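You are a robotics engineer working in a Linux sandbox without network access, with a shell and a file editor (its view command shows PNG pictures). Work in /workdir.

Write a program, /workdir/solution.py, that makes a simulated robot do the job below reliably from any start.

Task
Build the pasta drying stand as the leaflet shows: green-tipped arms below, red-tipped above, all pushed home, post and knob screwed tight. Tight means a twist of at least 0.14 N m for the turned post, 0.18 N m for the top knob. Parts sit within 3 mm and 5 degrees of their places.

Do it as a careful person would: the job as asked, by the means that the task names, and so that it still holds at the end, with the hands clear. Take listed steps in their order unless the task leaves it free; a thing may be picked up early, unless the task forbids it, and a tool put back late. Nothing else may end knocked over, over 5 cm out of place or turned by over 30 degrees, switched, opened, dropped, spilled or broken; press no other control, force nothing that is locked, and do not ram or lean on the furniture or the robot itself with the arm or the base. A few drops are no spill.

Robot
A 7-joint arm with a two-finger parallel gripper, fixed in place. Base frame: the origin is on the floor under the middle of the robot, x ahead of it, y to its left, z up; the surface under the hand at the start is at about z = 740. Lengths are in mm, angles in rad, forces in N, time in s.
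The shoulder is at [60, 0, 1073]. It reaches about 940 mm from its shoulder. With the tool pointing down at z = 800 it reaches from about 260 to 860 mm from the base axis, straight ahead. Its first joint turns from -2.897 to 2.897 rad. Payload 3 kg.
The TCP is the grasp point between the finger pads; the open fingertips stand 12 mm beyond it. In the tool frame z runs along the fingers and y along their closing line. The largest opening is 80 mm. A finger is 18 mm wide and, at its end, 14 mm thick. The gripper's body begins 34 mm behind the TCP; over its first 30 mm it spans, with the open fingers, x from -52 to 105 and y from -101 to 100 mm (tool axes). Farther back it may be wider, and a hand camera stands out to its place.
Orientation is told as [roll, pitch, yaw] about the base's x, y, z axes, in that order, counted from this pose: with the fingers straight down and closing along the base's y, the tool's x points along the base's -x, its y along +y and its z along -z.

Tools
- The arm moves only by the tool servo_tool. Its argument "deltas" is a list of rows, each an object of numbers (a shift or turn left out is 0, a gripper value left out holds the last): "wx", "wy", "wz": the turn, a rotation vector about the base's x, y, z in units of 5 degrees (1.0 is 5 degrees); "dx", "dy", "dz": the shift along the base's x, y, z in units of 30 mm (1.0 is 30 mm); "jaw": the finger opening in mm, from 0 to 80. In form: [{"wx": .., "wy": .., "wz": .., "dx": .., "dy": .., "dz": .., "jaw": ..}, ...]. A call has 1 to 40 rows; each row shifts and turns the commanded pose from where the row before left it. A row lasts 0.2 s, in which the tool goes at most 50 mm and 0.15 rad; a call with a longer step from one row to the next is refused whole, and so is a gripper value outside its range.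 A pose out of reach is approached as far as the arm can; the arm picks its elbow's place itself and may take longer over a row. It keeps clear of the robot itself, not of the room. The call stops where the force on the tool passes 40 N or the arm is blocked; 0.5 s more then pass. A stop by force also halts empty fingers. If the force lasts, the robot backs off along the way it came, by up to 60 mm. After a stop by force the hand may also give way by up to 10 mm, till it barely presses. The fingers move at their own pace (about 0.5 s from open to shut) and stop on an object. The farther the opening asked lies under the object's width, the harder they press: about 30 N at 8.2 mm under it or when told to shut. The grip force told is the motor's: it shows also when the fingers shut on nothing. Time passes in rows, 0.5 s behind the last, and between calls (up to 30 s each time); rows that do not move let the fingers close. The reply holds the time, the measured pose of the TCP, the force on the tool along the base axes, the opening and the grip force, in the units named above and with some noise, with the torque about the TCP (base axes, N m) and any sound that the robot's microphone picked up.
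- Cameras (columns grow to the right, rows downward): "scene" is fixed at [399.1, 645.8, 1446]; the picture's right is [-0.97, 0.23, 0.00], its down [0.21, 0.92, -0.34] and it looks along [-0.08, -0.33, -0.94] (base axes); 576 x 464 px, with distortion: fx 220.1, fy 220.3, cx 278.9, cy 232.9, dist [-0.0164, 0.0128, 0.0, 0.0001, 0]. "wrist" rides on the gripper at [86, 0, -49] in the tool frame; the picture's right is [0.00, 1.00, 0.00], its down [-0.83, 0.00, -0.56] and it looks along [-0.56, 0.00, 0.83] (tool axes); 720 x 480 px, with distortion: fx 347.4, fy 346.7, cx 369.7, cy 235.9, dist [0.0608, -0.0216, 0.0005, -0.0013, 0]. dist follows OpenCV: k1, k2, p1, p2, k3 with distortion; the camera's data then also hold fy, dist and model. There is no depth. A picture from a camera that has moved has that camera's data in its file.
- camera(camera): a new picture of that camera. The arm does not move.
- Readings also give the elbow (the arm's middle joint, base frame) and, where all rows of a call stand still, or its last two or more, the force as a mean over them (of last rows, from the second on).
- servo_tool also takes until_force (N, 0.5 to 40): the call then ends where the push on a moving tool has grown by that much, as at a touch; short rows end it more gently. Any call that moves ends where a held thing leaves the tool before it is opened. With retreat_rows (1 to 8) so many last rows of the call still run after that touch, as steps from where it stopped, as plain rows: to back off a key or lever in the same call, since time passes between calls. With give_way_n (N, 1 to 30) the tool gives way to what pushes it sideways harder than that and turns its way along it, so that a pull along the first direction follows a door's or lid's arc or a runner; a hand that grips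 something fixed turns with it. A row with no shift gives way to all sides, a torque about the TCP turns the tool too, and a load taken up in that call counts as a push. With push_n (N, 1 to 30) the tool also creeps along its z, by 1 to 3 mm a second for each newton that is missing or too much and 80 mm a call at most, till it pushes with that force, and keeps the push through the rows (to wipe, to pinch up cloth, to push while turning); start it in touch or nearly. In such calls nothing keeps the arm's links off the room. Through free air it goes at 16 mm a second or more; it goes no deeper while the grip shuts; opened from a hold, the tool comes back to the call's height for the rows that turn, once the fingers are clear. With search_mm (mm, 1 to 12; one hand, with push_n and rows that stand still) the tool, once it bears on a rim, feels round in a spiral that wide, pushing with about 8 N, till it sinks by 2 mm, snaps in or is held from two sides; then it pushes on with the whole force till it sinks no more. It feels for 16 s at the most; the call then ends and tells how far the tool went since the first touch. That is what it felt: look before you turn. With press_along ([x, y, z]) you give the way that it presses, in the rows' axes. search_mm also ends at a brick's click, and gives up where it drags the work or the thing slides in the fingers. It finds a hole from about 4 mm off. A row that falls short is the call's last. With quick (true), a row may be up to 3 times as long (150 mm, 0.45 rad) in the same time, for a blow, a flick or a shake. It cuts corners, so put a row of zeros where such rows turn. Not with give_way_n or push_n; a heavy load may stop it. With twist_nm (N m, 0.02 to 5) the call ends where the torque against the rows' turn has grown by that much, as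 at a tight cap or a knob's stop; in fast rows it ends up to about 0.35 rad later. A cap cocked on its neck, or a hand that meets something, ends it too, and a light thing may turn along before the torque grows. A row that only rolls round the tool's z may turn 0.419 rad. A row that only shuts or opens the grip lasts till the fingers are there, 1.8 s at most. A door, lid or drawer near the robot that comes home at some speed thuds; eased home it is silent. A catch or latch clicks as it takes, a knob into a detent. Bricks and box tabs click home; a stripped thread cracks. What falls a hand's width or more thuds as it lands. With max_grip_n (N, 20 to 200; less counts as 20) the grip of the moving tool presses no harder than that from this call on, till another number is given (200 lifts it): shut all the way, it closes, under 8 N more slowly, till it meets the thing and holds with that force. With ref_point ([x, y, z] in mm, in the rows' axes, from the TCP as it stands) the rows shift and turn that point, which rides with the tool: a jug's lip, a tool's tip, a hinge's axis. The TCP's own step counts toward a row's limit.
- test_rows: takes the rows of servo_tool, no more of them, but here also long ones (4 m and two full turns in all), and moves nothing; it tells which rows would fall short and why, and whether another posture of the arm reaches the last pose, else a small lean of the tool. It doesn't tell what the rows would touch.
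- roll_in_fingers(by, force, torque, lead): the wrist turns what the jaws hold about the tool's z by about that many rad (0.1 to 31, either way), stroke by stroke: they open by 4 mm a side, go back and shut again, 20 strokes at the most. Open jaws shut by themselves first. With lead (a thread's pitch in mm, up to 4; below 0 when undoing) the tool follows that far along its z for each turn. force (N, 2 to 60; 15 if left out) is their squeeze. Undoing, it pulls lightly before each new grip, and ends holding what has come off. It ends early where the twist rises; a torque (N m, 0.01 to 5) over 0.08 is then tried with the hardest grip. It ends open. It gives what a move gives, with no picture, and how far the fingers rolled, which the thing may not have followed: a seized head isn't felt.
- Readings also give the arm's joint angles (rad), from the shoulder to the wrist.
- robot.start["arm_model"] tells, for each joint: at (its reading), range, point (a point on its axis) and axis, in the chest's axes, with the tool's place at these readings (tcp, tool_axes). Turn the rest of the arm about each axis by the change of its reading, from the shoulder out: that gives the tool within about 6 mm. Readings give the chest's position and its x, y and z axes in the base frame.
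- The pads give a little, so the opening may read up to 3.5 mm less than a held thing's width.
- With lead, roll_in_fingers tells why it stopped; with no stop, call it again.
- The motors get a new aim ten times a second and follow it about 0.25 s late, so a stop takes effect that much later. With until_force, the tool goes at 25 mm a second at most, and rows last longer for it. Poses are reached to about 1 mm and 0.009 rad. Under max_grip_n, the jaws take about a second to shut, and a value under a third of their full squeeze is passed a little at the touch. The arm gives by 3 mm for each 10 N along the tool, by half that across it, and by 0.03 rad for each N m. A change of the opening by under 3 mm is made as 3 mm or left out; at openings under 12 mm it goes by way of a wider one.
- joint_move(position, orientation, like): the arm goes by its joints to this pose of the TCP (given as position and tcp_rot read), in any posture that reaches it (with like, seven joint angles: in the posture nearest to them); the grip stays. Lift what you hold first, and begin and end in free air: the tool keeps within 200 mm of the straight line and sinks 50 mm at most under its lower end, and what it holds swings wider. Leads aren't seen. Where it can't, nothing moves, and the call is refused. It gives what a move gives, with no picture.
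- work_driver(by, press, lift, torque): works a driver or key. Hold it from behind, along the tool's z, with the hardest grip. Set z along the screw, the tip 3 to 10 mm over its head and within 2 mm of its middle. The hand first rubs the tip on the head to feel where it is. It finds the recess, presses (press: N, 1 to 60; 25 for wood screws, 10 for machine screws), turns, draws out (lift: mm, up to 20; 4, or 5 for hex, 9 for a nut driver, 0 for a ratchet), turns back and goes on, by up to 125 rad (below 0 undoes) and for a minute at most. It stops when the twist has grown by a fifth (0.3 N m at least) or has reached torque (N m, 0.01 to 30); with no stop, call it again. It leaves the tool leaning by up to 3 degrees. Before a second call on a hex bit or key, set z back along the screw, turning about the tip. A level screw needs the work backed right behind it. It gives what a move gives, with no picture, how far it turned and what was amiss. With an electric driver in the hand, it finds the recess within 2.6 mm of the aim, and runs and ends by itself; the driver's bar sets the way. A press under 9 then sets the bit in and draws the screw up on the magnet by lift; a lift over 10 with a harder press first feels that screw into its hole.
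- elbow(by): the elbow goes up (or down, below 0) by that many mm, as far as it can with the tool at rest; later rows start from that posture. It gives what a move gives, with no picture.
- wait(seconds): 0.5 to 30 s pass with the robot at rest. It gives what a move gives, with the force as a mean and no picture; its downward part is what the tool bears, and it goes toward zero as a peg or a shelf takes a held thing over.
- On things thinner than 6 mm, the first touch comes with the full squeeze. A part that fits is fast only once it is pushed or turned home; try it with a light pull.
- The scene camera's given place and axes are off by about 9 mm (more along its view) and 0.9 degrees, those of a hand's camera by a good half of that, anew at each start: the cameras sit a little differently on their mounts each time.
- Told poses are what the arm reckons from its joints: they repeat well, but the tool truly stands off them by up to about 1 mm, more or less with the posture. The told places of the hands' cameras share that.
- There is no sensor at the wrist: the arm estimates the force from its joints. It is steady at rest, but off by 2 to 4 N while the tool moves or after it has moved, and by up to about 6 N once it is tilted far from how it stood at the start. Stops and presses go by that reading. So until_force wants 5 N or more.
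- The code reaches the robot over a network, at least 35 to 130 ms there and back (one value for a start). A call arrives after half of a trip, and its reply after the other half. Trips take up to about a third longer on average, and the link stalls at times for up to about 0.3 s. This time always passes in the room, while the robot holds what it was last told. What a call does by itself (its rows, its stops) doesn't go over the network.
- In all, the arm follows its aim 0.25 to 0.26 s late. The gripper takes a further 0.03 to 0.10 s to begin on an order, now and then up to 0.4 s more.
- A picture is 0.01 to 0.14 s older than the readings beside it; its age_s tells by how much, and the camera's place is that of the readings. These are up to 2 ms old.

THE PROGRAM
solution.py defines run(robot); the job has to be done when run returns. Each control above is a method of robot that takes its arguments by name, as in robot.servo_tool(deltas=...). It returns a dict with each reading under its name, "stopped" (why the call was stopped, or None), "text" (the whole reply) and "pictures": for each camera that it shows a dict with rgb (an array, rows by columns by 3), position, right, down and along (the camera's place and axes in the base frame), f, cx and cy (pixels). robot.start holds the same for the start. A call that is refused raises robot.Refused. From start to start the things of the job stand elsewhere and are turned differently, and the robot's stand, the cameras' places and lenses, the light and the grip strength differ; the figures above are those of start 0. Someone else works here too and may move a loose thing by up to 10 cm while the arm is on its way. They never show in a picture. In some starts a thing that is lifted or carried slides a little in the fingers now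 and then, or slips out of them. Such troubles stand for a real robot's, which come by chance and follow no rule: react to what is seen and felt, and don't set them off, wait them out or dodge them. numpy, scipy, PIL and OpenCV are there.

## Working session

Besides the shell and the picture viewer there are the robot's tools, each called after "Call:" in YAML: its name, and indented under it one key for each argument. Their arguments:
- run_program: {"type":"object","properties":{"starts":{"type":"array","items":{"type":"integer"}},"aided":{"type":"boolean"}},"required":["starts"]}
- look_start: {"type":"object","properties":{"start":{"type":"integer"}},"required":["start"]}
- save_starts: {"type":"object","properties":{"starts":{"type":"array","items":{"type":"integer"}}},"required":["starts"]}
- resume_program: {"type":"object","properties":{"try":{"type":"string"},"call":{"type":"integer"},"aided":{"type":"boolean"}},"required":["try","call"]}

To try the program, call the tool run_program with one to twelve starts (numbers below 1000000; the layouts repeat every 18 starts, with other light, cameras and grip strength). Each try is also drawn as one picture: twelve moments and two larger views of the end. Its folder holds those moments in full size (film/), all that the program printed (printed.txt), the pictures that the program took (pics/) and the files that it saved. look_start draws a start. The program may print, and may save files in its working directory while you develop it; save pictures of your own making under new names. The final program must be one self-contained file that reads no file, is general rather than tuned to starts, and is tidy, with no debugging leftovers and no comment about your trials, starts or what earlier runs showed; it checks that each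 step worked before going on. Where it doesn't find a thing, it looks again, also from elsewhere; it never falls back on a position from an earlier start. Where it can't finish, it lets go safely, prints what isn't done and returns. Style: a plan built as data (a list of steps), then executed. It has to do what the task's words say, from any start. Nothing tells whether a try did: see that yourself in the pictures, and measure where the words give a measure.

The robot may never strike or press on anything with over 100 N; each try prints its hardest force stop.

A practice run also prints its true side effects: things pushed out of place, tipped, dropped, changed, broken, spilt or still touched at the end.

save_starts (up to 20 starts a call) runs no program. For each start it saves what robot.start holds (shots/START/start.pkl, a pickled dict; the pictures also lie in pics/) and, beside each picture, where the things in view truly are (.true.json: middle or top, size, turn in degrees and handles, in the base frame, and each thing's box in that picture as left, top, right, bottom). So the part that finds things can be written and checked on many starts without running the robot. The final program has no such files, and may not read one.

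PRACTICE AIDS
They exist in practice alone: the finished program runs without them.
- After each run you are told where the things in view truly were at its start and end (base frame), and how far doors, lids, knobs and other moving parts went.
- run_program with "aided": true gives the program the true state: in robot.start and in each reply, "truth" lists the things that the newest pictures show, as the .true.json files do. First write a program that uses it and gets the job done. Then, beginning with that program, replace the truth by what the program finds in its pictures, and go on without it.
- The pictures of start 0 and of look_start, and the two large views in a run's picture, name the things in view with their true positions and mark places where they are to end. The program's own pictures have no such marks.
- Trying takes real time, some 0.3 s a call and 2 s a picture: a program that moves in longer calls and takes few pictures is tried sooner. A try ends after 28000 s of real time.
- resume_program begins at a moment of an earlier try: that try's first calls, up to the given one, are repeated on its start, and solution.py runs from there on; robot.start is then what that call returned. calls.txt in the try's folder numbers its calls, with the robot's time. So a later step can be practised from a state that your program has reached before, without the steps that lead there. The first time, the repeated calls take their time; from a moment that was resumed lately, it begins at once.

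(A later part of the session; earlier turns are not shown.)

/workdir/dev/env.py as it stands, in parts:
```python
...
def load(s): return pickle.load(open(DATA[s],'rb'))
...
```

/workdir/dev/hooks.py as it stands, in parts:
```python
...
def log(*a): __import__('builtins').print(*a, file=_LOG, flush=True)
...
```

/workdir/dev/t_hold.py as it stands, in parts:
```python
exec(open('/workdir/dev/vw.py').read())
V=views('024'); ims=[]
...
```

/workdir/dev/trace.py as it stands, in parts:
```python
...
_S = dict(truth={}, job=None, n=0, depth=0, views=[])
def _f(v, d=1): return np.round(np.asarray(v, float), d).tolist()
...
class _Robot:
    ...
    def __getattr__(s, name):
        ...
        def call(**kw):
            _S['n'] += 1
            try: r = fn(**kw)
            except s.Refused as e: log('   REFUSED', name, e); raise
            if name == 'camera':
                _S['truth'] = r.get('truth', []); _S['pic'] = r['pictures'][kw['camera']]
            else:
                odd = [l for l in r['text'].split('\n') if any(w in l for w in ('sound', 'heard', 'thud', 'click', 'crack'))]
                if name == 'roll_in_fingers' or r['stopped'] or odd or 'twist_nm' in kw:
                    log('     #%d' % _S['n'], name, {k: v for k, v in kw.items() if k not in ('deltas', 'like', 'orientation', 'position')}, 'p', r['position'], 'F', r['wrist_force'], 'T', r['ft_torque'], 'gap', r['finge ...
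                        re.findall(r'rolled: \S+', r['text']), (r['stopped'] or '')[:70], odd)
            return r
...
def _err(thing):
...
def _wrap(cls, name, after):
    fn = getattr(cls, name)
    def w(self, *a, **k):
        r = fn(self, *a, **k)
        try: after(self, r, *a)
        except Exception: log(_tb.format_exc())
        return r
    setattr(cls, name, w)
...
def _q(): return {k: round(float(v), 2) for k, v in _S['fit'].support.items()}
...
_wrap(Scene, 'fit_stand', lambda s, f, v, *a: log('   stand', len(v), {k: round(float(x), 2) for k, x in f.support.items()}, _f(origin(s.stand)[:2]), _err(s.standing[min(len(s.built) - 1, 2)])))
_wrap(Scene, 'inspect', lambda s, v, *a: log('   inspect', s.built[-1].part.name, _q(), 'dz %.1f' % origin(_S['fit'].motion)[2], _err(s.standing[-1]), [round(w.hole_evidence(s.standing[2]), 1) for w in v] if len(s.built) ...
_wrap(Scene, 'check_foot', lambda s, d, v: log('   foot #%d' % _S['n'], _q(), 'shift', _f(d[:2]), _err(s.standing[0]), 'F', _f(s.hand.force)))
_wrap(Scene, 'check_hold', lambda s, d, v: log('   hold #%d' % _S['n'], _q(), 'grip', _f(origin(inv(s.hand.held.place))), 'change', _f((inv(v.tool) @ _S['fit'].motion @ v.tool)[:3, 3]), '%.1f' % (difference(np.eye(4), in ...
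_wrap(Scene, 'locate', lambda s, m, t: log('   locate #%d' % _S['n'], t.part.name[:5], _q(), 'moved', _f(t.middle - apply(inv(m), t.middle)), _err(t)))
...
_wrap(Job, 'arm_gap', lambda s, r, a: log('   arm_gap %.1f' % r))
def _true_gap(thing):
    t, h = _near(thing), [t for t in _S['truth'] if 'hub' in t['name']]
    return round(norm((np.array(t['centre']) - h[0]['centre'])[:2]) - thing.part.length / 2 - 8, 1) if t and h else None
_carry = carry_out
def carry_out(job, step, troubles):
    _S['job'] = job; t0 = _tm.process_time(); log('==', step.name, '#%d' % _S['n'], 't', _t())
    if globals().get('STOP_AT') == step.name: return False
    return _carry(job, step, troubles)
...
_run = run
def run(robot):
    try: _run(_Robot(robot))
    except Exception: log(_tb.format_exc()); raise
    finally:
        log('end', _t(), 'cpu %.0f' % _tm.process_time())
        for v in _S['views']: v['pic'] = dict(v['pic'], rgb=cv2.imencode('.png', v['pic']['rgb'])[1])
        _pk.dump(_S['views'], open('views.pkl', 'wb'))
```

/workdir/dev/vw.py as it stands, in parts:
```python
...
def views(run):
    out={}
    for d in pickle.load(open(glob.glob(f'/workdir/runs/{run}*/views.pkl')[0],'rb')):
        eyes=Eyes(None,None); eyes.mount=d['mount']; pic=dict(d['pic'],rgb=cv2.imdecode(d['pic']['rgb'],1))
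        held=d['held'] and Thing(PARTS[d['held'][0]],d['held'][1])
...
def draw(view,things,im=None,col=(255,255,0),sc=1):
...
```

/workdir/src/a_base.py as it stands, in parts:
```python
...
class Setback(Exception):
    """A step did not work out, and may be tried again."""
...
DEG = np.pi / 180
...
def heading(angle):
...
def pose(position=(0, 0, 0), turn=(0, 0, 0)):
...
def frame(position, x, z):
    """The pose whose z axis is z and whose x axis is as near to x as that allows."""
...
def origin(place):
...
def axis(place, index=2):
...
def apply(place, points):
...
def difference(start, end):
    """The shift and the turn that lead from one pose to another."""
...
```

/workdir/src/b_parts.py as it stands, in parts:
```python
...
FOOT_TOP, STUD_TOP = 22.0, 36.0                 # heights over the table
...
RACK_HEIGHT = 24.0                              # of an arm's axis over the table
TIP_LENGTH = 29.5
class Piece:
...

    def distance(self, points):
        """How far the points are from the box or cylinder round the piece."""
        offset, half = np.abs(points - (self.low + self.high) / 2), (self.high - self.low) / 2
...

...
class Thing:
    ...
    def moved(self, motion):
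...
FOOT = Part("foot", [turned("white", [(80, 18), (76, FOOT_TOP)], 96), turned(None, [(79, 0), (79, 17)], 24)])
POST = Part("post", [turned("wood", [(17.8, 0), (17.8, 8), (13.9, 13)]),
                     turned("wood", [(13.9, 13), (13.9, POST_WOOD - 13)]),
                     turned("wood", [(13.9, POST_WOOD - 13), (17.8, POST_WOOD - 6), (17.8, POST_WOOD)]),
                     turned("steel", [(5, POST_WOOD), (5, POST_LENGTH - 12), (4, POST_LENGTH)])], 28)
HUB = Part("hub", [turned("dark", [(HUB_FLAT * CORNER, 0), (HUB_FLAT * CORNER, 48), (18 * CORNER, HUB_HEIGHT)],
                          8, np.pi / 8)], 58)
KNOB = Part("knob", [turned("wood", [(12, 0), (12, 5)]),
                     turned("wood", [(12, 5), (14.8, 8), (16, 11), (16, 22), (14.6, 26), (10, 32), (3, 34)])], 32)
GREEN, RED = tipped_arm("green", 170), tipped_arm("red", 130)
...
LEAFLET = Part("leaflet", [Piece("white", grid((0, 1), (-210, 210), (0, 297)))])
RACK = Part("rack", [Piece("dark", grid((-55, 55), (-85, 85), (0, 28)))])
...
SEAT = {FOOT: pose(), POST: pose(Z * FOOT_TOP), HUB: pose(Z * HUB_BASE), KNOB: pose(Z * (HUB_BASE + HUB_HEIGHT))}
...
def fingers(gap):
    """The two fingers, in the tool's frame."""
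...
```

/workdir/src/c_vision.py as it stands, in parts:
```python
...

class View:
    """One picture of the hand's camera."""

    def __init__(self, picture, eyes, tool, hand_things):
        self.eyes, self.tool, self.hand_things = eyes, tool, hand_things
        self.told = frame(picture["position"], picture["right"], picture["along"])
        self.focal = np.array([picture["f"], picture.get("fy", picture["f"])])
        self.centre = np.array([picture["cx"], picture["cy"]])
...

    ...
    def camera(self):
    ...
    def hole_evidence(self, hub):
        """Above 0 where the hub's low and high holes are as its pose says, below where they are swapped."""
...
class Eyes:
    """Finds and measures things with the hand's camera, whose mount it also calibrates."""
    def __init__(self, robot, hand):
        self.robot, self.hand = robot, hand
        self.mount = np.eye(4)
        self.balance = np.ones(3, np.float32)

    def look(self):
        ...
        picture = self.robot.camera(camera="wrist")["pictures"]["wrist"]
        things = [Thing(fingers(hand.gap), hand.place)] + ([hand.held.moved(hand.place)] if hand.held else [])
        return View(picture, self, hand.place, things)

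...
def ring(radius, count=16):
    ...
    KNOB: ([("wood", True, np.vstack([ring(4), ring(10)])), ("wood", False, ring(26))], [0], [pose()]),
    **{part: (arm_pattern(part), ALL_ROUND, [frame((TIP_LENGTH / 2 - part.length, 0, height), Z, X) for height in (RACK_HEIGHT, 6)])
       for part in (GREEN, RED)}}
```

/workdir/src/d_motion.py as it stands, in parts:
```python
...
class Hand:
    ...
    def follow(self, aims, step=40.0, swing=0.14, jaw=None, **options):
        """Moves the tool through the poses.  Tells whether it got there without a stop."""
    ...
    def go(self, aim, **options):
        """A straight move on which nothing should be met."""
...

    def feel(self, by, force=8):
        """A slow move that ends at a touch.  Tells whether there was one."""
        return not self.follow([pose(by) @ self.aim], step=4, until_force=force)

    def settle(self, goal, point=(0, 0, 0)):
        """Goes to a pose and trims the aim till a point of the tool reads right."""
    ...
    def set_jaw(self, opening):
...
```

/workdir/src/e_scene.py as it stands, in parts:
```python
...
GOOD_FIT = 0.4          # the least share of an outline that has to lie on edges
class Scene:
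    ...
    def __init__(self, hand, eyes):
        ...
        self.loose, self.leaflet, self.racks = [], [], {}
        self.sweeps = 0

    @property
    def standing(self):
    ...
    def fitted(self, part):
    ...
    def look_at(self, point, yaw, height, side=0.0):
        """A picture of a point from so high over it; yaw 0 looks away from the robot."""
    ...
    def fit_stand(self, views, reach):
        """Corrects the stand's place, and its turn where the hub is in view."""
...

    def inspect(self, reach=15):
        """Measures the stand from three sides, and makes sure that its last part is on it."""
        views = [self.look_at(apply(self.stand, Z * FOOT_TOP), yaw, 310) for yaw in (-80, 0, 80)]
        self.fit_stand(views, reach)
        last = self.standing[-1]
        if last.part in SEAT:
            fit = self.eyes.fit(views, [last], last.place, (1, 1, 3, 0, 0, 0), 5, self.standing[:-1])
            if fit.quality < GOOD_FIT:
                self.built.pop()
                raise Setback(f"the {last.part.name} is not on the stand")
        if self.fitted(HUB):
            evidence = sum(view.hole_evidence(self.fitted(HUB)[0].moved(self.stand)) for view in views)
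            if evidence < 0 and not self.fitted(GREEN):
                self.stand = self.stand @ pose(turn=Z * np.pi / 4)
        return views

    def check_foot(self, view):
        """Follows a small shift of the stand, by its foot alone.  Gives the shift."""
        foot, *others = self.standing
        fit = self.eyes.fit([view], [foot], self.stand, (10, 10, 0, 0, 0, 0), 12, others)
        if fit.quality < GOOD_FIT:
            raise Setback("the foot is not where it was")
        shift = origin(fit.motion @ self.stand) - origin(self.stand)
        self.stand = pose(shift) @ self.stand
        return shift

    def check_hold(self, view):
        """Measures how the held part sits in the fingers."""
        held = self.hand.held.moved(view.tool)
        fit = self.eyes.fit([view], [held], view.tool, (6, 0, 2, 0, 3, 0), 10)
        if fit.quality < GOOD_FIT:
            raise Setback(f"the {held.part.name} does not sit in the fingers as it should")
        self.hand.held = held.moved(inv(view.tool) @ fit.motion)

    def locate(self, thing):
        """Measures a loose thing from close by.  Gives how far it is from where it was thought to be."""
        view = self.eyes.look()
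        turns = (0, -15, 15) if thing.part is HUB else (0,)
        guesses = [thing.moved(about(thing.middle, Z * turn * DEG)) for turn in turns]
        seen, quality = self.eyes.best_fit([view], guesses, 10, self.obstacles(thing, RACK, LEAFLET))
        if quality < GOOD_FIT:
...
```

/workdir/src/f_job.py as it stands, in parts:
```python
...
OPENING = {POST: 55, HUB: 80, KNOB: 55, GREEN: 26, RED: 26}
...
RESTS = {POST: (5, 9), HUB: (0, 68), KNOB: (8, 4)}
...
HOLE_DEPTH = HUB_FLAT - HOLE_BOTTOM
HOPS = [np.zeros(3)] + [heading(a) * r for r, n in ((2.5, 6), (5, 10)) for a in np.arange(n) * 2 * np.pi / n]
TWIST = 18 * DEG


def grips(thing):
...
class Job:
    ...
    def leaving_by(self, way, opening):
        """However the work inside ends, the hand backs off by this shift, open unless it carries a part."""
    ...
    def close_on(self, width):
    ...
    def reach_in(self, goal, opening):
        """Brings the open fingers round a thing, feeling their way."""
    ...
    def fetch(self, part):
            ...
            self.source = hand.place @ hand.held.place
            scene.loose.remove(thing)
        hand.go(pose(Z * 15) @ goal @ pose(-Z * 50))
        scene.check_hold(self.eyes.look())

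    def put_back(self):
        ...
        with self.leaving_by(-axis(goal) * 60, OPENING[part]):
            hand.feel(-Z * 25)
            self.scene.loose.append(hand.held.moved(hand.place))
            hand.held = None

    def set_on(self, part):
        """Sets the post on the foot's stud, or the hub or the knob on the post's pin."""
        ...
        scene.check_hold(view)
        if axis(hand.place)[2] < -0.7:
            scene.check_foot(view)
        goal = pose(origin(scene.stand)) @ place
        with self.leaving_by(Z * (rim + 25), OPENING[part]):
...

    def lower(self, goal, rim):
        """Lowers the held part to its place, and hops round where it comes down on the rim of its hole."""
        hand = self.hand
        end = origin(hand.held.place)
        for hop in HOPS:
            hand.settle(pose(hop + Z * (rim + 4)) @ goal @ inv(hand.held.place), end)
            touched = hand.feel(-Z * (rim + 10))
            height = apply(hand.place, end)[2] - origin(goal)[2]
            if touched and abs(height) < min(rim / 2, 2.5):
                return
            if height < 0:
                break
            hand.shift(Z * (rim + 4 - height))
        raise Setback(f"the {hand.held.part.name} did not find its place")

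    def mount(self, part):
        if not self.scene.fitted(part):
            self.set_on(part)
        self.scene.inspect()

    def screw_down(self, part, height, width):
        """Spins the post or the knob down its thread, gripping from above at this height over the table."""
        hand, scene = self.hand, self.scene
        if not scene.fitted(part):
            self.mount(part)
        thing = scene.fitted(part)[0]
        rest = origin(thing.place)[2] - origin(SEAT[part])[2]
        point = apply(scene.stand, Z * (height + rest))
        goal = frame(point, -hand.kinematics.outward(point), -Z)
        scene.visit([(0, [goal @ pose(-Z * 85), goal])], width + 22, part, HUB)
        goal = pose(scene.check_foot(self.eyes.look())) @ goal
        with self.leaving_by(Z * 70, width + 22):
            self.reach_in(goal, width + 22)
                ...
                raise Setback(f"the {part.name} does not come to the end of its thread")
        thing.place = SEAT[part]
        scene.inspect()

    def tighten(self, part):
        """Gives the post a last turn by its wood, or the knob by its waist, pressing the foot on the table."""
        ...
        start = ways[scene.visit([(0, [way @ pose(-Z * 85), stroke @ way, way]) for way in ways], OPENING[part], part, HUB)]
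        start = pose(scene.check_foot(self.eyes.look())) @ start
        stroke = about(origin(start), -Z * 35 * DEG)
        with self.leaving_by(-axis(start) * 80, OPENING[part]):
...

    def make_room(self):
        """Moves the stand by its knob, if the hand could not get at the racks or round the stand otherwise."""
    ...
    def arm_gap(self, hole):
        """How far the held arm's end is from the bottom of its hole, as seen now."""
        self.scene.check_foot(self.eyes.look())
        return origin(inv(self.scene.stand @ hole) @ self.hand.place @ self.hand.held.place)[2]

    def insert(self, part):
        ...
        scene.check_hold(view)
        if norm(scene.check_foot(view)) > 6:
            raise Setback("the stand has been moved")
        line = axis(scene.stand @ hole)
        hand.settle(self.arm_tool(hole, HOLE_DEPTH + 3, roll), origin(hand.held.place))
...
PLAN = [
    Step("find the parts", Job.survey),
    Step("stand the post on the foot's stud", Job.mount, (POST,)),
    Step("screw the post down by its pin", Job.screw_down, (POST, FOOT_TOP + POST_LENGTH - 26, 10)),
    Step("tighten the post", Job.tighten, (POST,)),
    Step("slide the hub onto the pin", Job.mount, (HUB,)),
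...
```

```bash
cd /workdir && python3 - <<'EOF'
def sub(p,pairs):
    s=open(p).read()
    for a,b in pairs:
        assert s.count(a)==1,(p,a,s.count(a))
        s=s.replace(a,b)
    open(p,'w').write(s)
def cut(p,a,b,new):
    s=open(p).read(); i=s.index(a); j=s.index(b,i); open(p,'w').write(s[:i]+new+s[j:])
sub('src/c_vision.py',[
('''        self.mount = np.eye(4)
        self.balance''','''        self.seat = inv(hand.place) @ camera_place(robot.start["pictures"]["wrist"])    # as told, on the tool
        self.mount = np.eye(4)      # from the told place to the true one
        self.balance'''),
('''        things = [Thing(fingers(hand.gap), hand.place)] + ([hand.held.moved(hand.place)] if hand.held else [])
        return View(picture, self, hand.place, things)''','''        tool = camera_place(picture) @ inv(self.seat)
        things = [Thing(fingers(hand.gap), tool)] + ([hand.held.moved(tool)] if hand.held else [])
        return View(picture, self, tool, things)'''),
('''frame(picture["position"], picture["right"], picture["along"])
        self.focal''','''camera_place(picture)
        self.focal'''),
('''class View:''','''def camera_place(picture):
    return frame(picture["position"], picture["right"], picture["along"])


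class View:'''),
('''[frame((TIP_LENGTH / 2 - part.length, 0, height), Z, X) for height in (RACK_HEIGHT, 6)])
       for part''','''[frame((TIP_LENGTH / 2 - part.length, 0, RACK_HEIGHT), Z, X)])
       for part'''),
])
sub('src/b_parts.py',[('''    def distance(self, points):
        local = apply(inv(self.place), points)''','''    def offset(self, place):
        """How far the thing's ends are from where they would be in another place."""
        ends = np.outer((0, self.part.length), Z)
        return norm(apply(place, ends) - apply(self.place, ends), axis=1).max()

    def distance(self, points):
        local = apply(inv(self.place), points)''')])
p='src/e_scene.py'
cut(p,'    def inspect(self','    def locate(self','''    def inspect(self, reach=15):
        """Measures the stand from three sides, looking past what is held."""
        side = 110 if self.hand.held else 0
        views = [self.look_at(apply(self.stand, Z * FOOT_TOP), yaw, 310, side) for yaw in (-80, 0, 80)]
        self.fit_stand(views, reach)
        if self.fitted(HUB) and not self.fitted(GREEN):
            if sum(view.hole_evidence(self.fitted(HUB)[0].moved(self.stand)) for view in views) < 0:
                self.stand = self.stand @ pose(turn=Z * np.pi / 4)
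        return views

    def confirm_top(self):
        """Makes sure that the last part put on the stand is there.  Gives how far it is over its seat."""
        views = self.inspect()
        *others, top = self.standing
        fit = self.eyes.fit(views, [top], top.place, (1, 1, 4, 1, 1, 0), 6, others)
        if fit.quality < GOOD_FIT:
            self.built.pop()
            raise Setback(f"the {top.part.name} is not on the stand")
        return origin(inv(self.stand @ SEAT[top.part]) @ fit.motion @ top.place)[2]

    def foot_shift(self, view, limit=6):
        """How far the foot is from where it is thought to be."""
        foot, *others = self.standing
        fit = self.eyes.fit([view], [foot], self.stand, (10, 10, 0, 0, 0, 0), 12, others)
        shift = origin(fit.motion @ self.stand) - origin(self.stand)
        if fit.quality < GOOD_FIT or norm(shift) > limit:
            raise Setback("the foot is not where it was")
        return shift

    def seen_hold(self, view):
        """Where the camera sees the held part, in the tool's frame."""
        held = self.hand.held.moved(view.tool)
        fit = self.eyes.fit([view], [held], view.tool, (6, 0.7, 3, 0, 4, 0.5), 10)
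        if fit.quality < 0.6:
            raise Setback(f"the {held.part.name} does not sit in the fingers as it should")
        return inv(view.tool) @ fit.motion @ held.place

    def note_hold(self):
        """Notes how the part just gripped looks in the fingers, so that a slide will show."""
        self.hold_look = self.hand.held.place
        self.hold_look = self.seen_hold(self.eyes.look())
        if self.hand.held.offset(self.hold_look) > 3:
            self.hand.held.place = self.hold_look

    def check_hold(self, view):
        """Follows a slide of the held part."""
        held, seen = self.hand.held, self.seen_hold(view)
        place = seen @ inv(self.hold_look) @ held.place
        if held.offset(place) > 1.3:
            held.place, self.hold_look = place, seen

''')
sub(p,[("        self.sweeps = 0\n","        self.sweeps = 0\n        self.hold_look = None\n")])
p='src/f_job.py'
sub(p,[
("HOPS = [np.zeros(3)] + [heading(a) * r for r, n in ((2.5, 6), (5, 10)) for a in np.arange(n) * 2 * np.pi / n]",
 "TAPS = np.vstack([ring(0, 1), ring(1.5, 6), ring(2.9, 12), ring(4.3, 16)])"),
('''            scene.loose.remove(thing)
        hand.go(pose(Z * 15) @ goal @ pose(-Z * 50))
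        scene.check_hold(self.eyes.look())
''','''            scene.loose.remove(thing)
            scene.note_hold()
        hand.go(pose(Z * 15) @ goal @ pose(-Z * 50))
'''),
('''            hand.feel(-Z * 25)
            self.scene.loose.append(hand.held.moved(hand.place))
''','''            hand.shift(-Z * 15, step=4)
            self.scene.loose.append(Thing(part, self.source))
'''),
('''        if axis(hand.place)[2] < -0.7:
            scene.check_foot(view)
''','''        if axis(hand.place)[2] < -0.7:
            scene.stand = pose(scene.foot_shift(view) / 2) @ scene.stand
'''),
("        goal = pose(scene.check_foot(self.eyes.look())) @ goal\n","        scene.foot_shift(self.eyes.look(), limit=3)\n"),
('''        thing.place = SEAT[part]
        scene.inspect()
''','''        thing.place = SEAT[part]
        if scene.confirm_top() > 2.5:
            raise Setback(f"the {part.name} is not down on its seat")
'''),
('''        start = pose(scene.check_foot(self.eyes.look())) @ start
        with self.leaving_by(Z * 70''','''        scene.foot_shift(self.eyes.look())
        with self.leaving_by(Z * 70'''),
('''        self.scene.check_foot(self.eyes.look())
        return origin(inv(self.scene.stand @ hole) @ self.hand.place @ self.hand.held.place)[2]''',
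'''        stand = pose(self.scene.foot_shift(self.eyes.look(), limit=15)) @ self.scene.stand
        return origin(inv(stand @ hole) @ self.hand.place @ self.hand.held.place)[2]'''),
('''        if norm(scene.check_foot(view)) > 6:
            raise Setback("the stand has been moved")
''','''        scene.stand = pose(scene.foot_shift(view)) @ scene.stand
'''),
])
cut(p,'    def lower(self','    def screw_down','''    def lower(self, goal, rim):
        """Lowers the held part to its place, tapping round till its hole lets it sink."""
        hand = self.hand
        end = origin(hand.held.place)

        def height():
            return apply(hand.place, end)[2] - origin(goal)[2]

        hand.settle(pose(Z * (rim + 3)) @ goal @ inv(hand.held.place), end)
        over = hand.aim
        for x, y in TAPS:
            way = [pose(Z * (origin(over) - origin(hand.aim))[2]) @ hand.aim, pose((x, y, 0)) @ over, pose((x, y, -6.5)) @ over]
            if not hand.follow(way, step=3):
                break
            if height() < rim - 2.2:
                hand.shift(-Z * max(height() - 2, 0), step=4) if rim < 20 else hand.feel(-Z * (height() - 2))
                if hand.feel(-Z * 10, force=6, step=1.5) and -2.5 < height() < max(rim - 15, 2.5):
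                    return
                break
        hand.follow([pose(Z * (origin(over) - origin(hand.aim))[2]) @ hand.aim], step=6)
        raise Setback(f"the {hand.held.part.name} did not find its place")

    def mount(self, part):
        if not self.scene.fitted(part):
            self.set_on(part)
        if self.scene.confirm_top() > RESTS[part][0] + 3:
            raise Setback(f"the {part.name} does not sit down")

''')
cut(p,'        start = pose(scene.check_foot(self.eyes.look())) @ start\n        stroke','    def make_room','''        scene.foot_shift(self.eyes.look(), limit=10)
        with self.leaving_by(-axis(start) * 80, OPENING[part]):
            self.reach_in(start, OPENING[part])
            hard_strokes = 0
            for _ in range(8):
                self.close_on(part.width)
                hand.shift(-Z * 3)
                hard_strokes += not hand.follow([stroke @ hand.aim], swing=0.07, twist_nm=TIGHT_TWIST)
                hand.set_jaw(OPENING[part])
                hand.go(start)
                if hard_strokes == 3:
                    break
            else:
                raise Setback(f"the {part.name} does not get tight")
        scene.inspect()

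''')
sub(p,[("TWIST = 18 * DEG\n","TWIST = 18 * DEG\nTIGHT_TWIST = 0.22      # N m\n")])
sub('src/d_motion.py',[("def feel(self, by, force=8):","def feel(self, by, force=8, step=4):"),("self.aim], step=4, until_force=force)","self.aim], step=step, until_force=force)")])

p='dev/trace.py'
s=open(p).read()
import re
lines=[l for l in s.split('\n') if not l.startswith(("_wrap(Scene, 'inspect'","_wrap(Scene, 'check_foot'","_wrap(Scene, 'check_hold'"))]
s='\n'.join(lines)
s=s.replace("def _true_gap","""_wrap(Scene, 'confirm_top', lambda s, v, *a: log('   top', s.built[-1].part.name, _q(), 'over seat %.1f' % v, _err(s.standing[-1])))
_wrap(Scene, 'inspect', lambda s, v, *a: log('   inspect', [round(float(w.hole_evidence(s.standing[2])), 1) for w in v] if len(s.built) > 2 else '', [(t['name'][-4:], t['yaw']) for t in _S['truth'] if t['name'][-4:] in ('foot', 'post', ' hub', 'knob')]))
_wrap(Scene, 'foot_shift', lambda s, d, v, *a: log('   foot #%d' % _S['n'], _q(), 'shift', _f(d[:2]), _err(s.standing[0].moved(pose(d))), 'F', _f(s.hand.force)))
_wrap(Scene, 'seen_hold', lambda s, d, v: log('   hold #%d' % _S['n'], _q(), 'end', _f(origin(s.hand.held.place)), 'seen', _f(origin(d)), 'pitch %.1f' % (difference(s.hand.held.place, d)[1][1] / DEG), _err(Thing(s.hand.held.part, v.tool @ d)), 'gap', s.hand.gap))
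def _true_gap""",1)
s=s.replace("""    if globals().get('STOP_AT')""","""    _S.setdefault('states', {})[step.name] = (_S['n'], _state(job)); _pk.dump(_S['states'], open('states.pkl', 'wb'))
    if globals().get('RESUME') and not _S.get('resumed'):
        _restore(job, _pk.load(open(_glob.glob('/workdir/runs/%s*/states.pkl' % RESUME[0])[0], 'rb'))[RESUME[1]][1]); _S['resumed'] = True
    if globals().get('STOP_AT')""")
s=s.replace("_carry = carry_out","""import glob as _glob
_PARTS = {p.name: p for p in (FOOT, POST, HUB, KNOB, GREEN, RED, LEAFLET, RACK)}
def _state(job):
    s = job.scene; L = lambda ts: [(t.part.name, t.place) for t in ts]
    return dict(mount=job.eyes.mount, seat=job.eyes.seat, balance=job.eyes.balance, aim=job.hand.aim, stand=s.stand, table=s.table, sweeps=s.sweeps, built=L(s.built), loose=L(s.loose), leaflet=L(s.leaflet), racks=[(k.name, t.place) for k, t in s.racks.items()])
def _restore(job, d):
    s = job.scene; L = lambda ts: [Thing(_PARTS[n], p) for n, p in ts]
    job.eyes.mount, job.eyes.seat, job.eyes.balance, job.hand.aim, s.stand, s.table, s.sweeps = (d[k] for k in ('mount', 'seat', 'balance', 'aim', 'stand', 'table', 'sweeps'))
    s.built, s.loose, s.leaflet, s.racks = L(d['built']), L(d['loose']), L(d['leaflet']), {_PARTS[n]: Thing(RACK, p) for n, p in d['racks']}
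_carry = carry_out""")
s=s.replace("""    try: _run(_Robot(robot))""","""    if globals().get('RESUME'):
        model = _pk.load(open(_glob.glob('/workdir/runs/%s*/model.pkl' % RESUME[0])[0], 'rb'))
        robot.start = dict(robot.wait(seconds=0.5), arm_model=model, pictures=robot.camera(camera='wrist')['pictures'])
        _S['n'] = _pk.load(open(_glob.glob('/workdir/runs/%s*/states.pkl' % RESUME[0])[0], 'rb'))[RESUME[1]][0] + 2
        del PLAN[:[s.name for s in PLAN].index(RESUME[1])]
    _pk.dump(robot.start['arm_model'], open('model.pkl', 'wb'))
    try: _run(_Robot(robot))""")
s=s.replace("(r['stopped'] or '')[:70]","(r['stopped'] or '')[:40]")
s=s.replace("""    def w(self, *a, **k):
        r = fn(self, *a, **k)""","""    def w(self, *a, **k):
        try: r = fn(self, *a, **k)
        except Setback:
            if 'fit' in _S and name != 'survey': log('   x', name, '#%d' % _S['n'], _q())
            raise""")
open(p,'w').write(s)
s=open('dev/vw.py').read().replace("eyes=Eyes(None,None); eyes.mount=d['mount']","eyes=Eyes.__new__(Eyes); eyes.balance=np.ones(3,np.float32); eyes.mount=d['mount']"); open('dev/vw.py','w').write(s)
EOF
dev/build.sh dev/hooks.py dev/trace.py
```

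```text
(no output)
```

Call:
run_program:
  starts: [3,2,7,8]
  aided: true

```text
start 3: the program ran to its end; ended at 1149 s after 574 calls; force stops 0; side effects: none; picture: runs/027_start3/film.png
truly, at the start (base frame, mm): marble foot middle [236.0, 553.0, 758.0], turned -33.0 degrees; arm hub middle [479.0, 428.0, 768.0], turned 169.0 degrees; long green-tipped arm middle [121.0, 819.0, 764.0], turned -45.0 degrees; long green-tipped arm middle [151.0, 789.0, 764.0], turned -45.0 degrees; long green-tipped arm middle [181.0, 759.0, 764.0], turned -45.0 degrees; long green-tipped arm middle [211.0, 730.0, 764.0], turned -45.0 degrees; short red-tipped arm middle [588.0, 352.0, 764.0], turned -45.0 degrees; short red-tipped arm middle [618.0, 323.0, 764.0], turned -45.0 degrees; short red-tipped arm middle [648.0, 293.0, 764.0], turned -45.0 degrees; short red-tipped arm middle [677.0, 263.0, 764.0], turned -45.0 degrees; turned post middle [416.0, 662.0, 758.0], turned -85.0 degrees; top knob middle [364.0, 365.0, 757.0], turned 55.0 degrees
truly, at the end (base frame, mm): marble foot middle [236.0, 551.0, 758.0], turned -33.0 degrees; arm hub middle [236.0, 552.0, 935.0], turned -167.0 degrees; long green-tipped arm middle [217.0, 642.0, 918.0], turned 13.0 degrees; long green-tipped arm middle [146.0, 530.0, 918.0], turned 103.0 degrees; long green-tipped arm middle [326.0, 572.0, 918.0], turned -78.0 degrees; long green-tipped arm middle [258.0, 461.0, 920.0], turned -166.0 degrees; short red-tipped arm middle [174.0, 589.0, 943.0], turned 59.0 degrees; short red-tipped arm middle [198.0, 490.0, 943.0], turned 148.0 degrees; short red-tipped arm middle [275.0, 613.0, 943.0], turned -33.0 degrees; short red-tipped arm middle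 [298.0, 514.0, 943.0], turned -121.0 degrees; turned post middle [236.0, 551.0, 869.0], turned -62.0 degrees; top knob middle [236.0, 551.0, 980.0], turned 72.0 degrees
Setback in 'stand the post on the foot's stud': the fingers met something
Setback in 'set the knob on the pin': the knob does not sit in the fingers as it should
The stand is built.

start 2: the program ran to its end; ended at 409 s after 199 calls; force stops 0; side effects: none; picture: runs/027_start2/film.png
truly, at the start (base frame, mm): marble foot middle [470.0, 500.0, 758.0], turned -43.0 degrees; arm hub middle [393.0, 333.0, 768.0], turned 11.0 degrees; long green-tipped arm middle [51.0, 819.0, 764.0], turned -45.0 degrees; long green-tipped arm middle [81.0, 789.0, 764.0], turned -45.0 degrees; long green-tipped arm middle [110.0, 759.0, 764.0], turned -45.0 degrees; long green-tipped arm middle [140.0, 730.0, 764.0], turned -45.0 degrees; short red-tipped arm middle [518.0, 352.0, 764.0], turned -45.0 degrees; short red-tipped arm middle [547.0, 322.0, 764.0], turned -45.0 degrees; short red-tipped arm middle [577.0, 293.0, 764.0], turned -45.0 degrees; short red-tipped arm middle [607.0, 263.0, 764.0], turned -45.0 degrees; turned post middle [280.0, 413.0, 758.0], turned 4.0 degrees; top knob middle [353.0, 601.0, 757.0], turned -153.0 degrees
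truly, at the end (base frame, mm): marble foot middle [470.0, 500.0, 758.0], turned -48.0 degrees; arm hub middle [389.0, 329.0, 768.0], turned 11.0 degrees; long green-tipped arm middle [51.0, 819.0, 764.0], turned -45.0 degrees; long green-tipped arm middle [81.0, 789.0, 764.0], turned -45.0 degrees; long green-tipped arm middle [110.0, 759.0, 764.0], turned -45.0 degrees; long green-tipped arm middle [140.0, 730.0, 764.0], turned -45.0 degrees; short red-tipped arm middle [518.0, 352.0, 764.0], turned -45.0 degrees; short red-tipped arm middle [547.0, 322.0, 764.0], turned -45.0 degrees; short red-tipped arm middle [577.0, 293.0, 764.0], turned -45.0 degrees; short red-tipped arm middle [607.0, 263.0, 764.0], turned -45.0 degrees; turned post middle [470.0, 500.0, 869.0], turned 158.0 degrees; top knob middle [353.0, 601.0, 757.0], turned -153.0 degrees
Setback in 'slide the hub onto the pin': the hub does not sit in the fingers as it should
Setback in 'slide the hub onto the pin': a green-tipped arm is not to be seen
Setback in 'slide the hub onto the pin': the hub does not sit in the fingers as it should
Setback in 'slide the hub onto the pin': a green-tipped arm is not to be seen
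Setback in 'slide the hub onto the pin': a green-tipped arm is not to be seen
Not done: slide the hub onto the pin; set the knob on the pin; screw the knob down; tighten the knob; make room round the stand; push green-tipped arm 1 home; push green-tipped arm 2 home; push green-tipped arm 3 home; push green-tipped arm 4 home; push red-tipped arm 1 home; push red-tipped arm 2 home; push red-tipped arm 3 home; push red-tipped arm 4 home; check that all the arms are still home

start 7: the program ran to its end; ended at 905 s after 437 calls; force stops 1, the hardest at 59 N; side effects: none; picture: runs/027_start7/film.png
truly, at the start (base frame, mm): marble foot middle [213.0, 412.0, 758.0], turned -61.0 degrees; arm hub middle [329.0, 552.0, 768.0], turned 21.0 degrees; long green-tipped arm middle [-20.0, 819.0, 764.0], turned -45.0 degrees; long green-tipped arm middle [10.0, 789.0, 764.0], turned -45.0 degrees; long green-tipped arm middle [39.0, 759.0, 764.0], turned -45.0 degrees; long green-tipped arm middle [69.0, 730.0, 764.0], turned -45.0 degrees; short red-tipped arm middle [447.0, 352.0, 764.0], turned -45.0 degrees; short red-tipped arm middle [477.0, 323.0, 764.0], turned -45.0 degrees; short red-tipped arm middle [506.0, 293.0, 764.0], turned -45.0 degrees; short red-tipped arm middle [536.0, 263.0, 764.0], turned -45.0 degrees; turned post middle [182.0, 712.0, 758.0], turned 67.0 degrees; top knob middle [283.0, 620.0, 757.0], turned 157.0 degrees; leaflet middle [432.0, 786.0, 873.0], turned -44.0 degrees
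truly, at the end (base frame, mm): marble foot middle [166.0, 448.0, 758.0], turned -66.0 degrees; arm hub middle [166.0, 448.0, 935.0], turned 12.0 degrees; long green-tipped arm middle [131.0, 577.0, 759.0], turned 83.0 degrees; long green-tipped arm middle [76.0, 427.0, 919.0], turned 104.0 degrees; long green-tipped arm middle [257.0, 467.0, 919.0], turned -78.0 degrees; long green-tipped arm middle [185.0, 357.0, 919.0], turned -168.0 degrees; short red-tipped arm middle [447.0, 352.0, 764.0], turned -45.0 degrees; short red-tipped arm middle [477.0, 323.0, 764.0], turned -45.0 degrees; short red-tipped arm middle [506.0, 293.0, 764.0], turned -45.0 degrees; short red-tipped arm middle [536.0, 263.0, 764.0], turned -45.0 degrees; turned post middle [166.0, 448.0, 869.0], turned 107.0 degrees; top knob middle [166.0, 448.0, 980.0], turned 138.0 degrees
Setback in 'set the knob on the pin': the knob does not sit in the fingers as it should
Setback in 'push green-tipped arm 4 home': a green-tipped arm is missing from its hole
Setback in 'push green-tipped arm 4 home': there is no room for the hand
Setback in 'push green-tipped arm 4 home': there is no room for the hand
Setback in 'push green-tipped arm 4 home': there is no room for the hand
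Setback in 'push green-tipped arm 4 home': there is no room for the hand
Not done: push green-tipped arm 4 home; push red-tipped arm 1 home; push red-tipped arm 2 home; push red-tipped arm 3 home; push red-tipped arm 4 home; check that all the arms are still home

start 8: the program ran to its end; ended at 172 s after 107 calls; force stops 0; side effects: none; picture: runs/027_start8/film.png
truly, at the start (base frame, mm): marble foot middle [450.0, 328.0, 758.0], turned 142.0 degrees; arm hub middle [591.0, 153.0, 768.0], turned -8.0 degrees; long green-tipped arm middle [565.0, 643.0, 764.0], turned -90.0 degrees; long green-tipped arm middle [565.0, 601.0, 764.0], turned -90.0 degrees; long green-tipped arm middle [565.0, 559.0, 764.0], turned -90.0 degrees; long green-tipped arm middle [565.0, 517.0, 764.0], turned -90.0 degrees; short red-tipped arm middle [565.0, -17.0, 764.0], turned -90.0 degrees; short red-tipped arm middle [565.0, -59.0, 764.0], turned -90.0 degrees; short red-tipped arm middle [565.0, -101.0, 764.0], turned -90.0 degrees; short red-tipped arm middle [565.0, -143.0, 764.0], turned -90.0 degrees; turned post middle [653.0, 463.0, 758.0], turned 179.0 degrees; top knob middle [666.0, 80.0, 757.0], turned -18.0 degrees
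truly, at the end (base frame, mm): marble foot middle [450.0, 328.0, 758.0], turned 142.0 degrees; arm hub middle [591.0, 153.0, 768.0], turned -8.0 degrees; long green-tipped arm middle [565.0, 643.0, 764.0], turned -90.0 degrees; long green-tipped arm middle [565.0, 601.0, 764.0], turned -90.0 degrees; long green-tipped arm middle [565.0, 559.0, 764.0], turned -90.0 degrees; long green-tipped arm middle [565.0, 517.0, 764.0], turned -90.0 degrees; short red-tipped arm middle [565.0, -17.0, 764.0], turned -90.0 degrees; short red-tipped arm middle [565.0, -59.0, 764.0], turned -90.0 degrees; short red-tipped arm middle [565.0, -101.0, 764.0], turned -90.0 degrees; short red-tipped arm middle [565.0, -143.0, 764.0], turned -90.0 degrees; turned post middle [582.0, 463.0, 758.0], turned 89.0 degrees; top knob middle [666.0, 80.0, 757.0], turned -18.0 degrees
Setback in 'stand the post on the foot's stud': the post does not sit in the fingers as it should
Setback in 'stand the post on the foot's stud': a red-tipped arm is not to be seen
Setback in 'stand the post on the foot's stud': a red-tipped arm is not to be seen
Setback in 'stand the post on the foot's stud': the post is not where it was
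Setback in 'stand the post on the foot's stud': there is no room for the hand
Not done: stand the post on the foot's stud; screw the post down by its pin; tighten the post; slide the hub onto the pin; set the knob on the pin; screw the knob down; tighten the knob; make room round the stand; push green-tipped arm 1 home; push green-tipped arm 2 home; push green-tipped arm 3 home; push green-tipped arm 4 home; push red-tipped arm 1 home; push red-tipped arm 2 home; push red-tipped arm 3 home; push red-tipped arm 4 home; check that all the arms are still home
```

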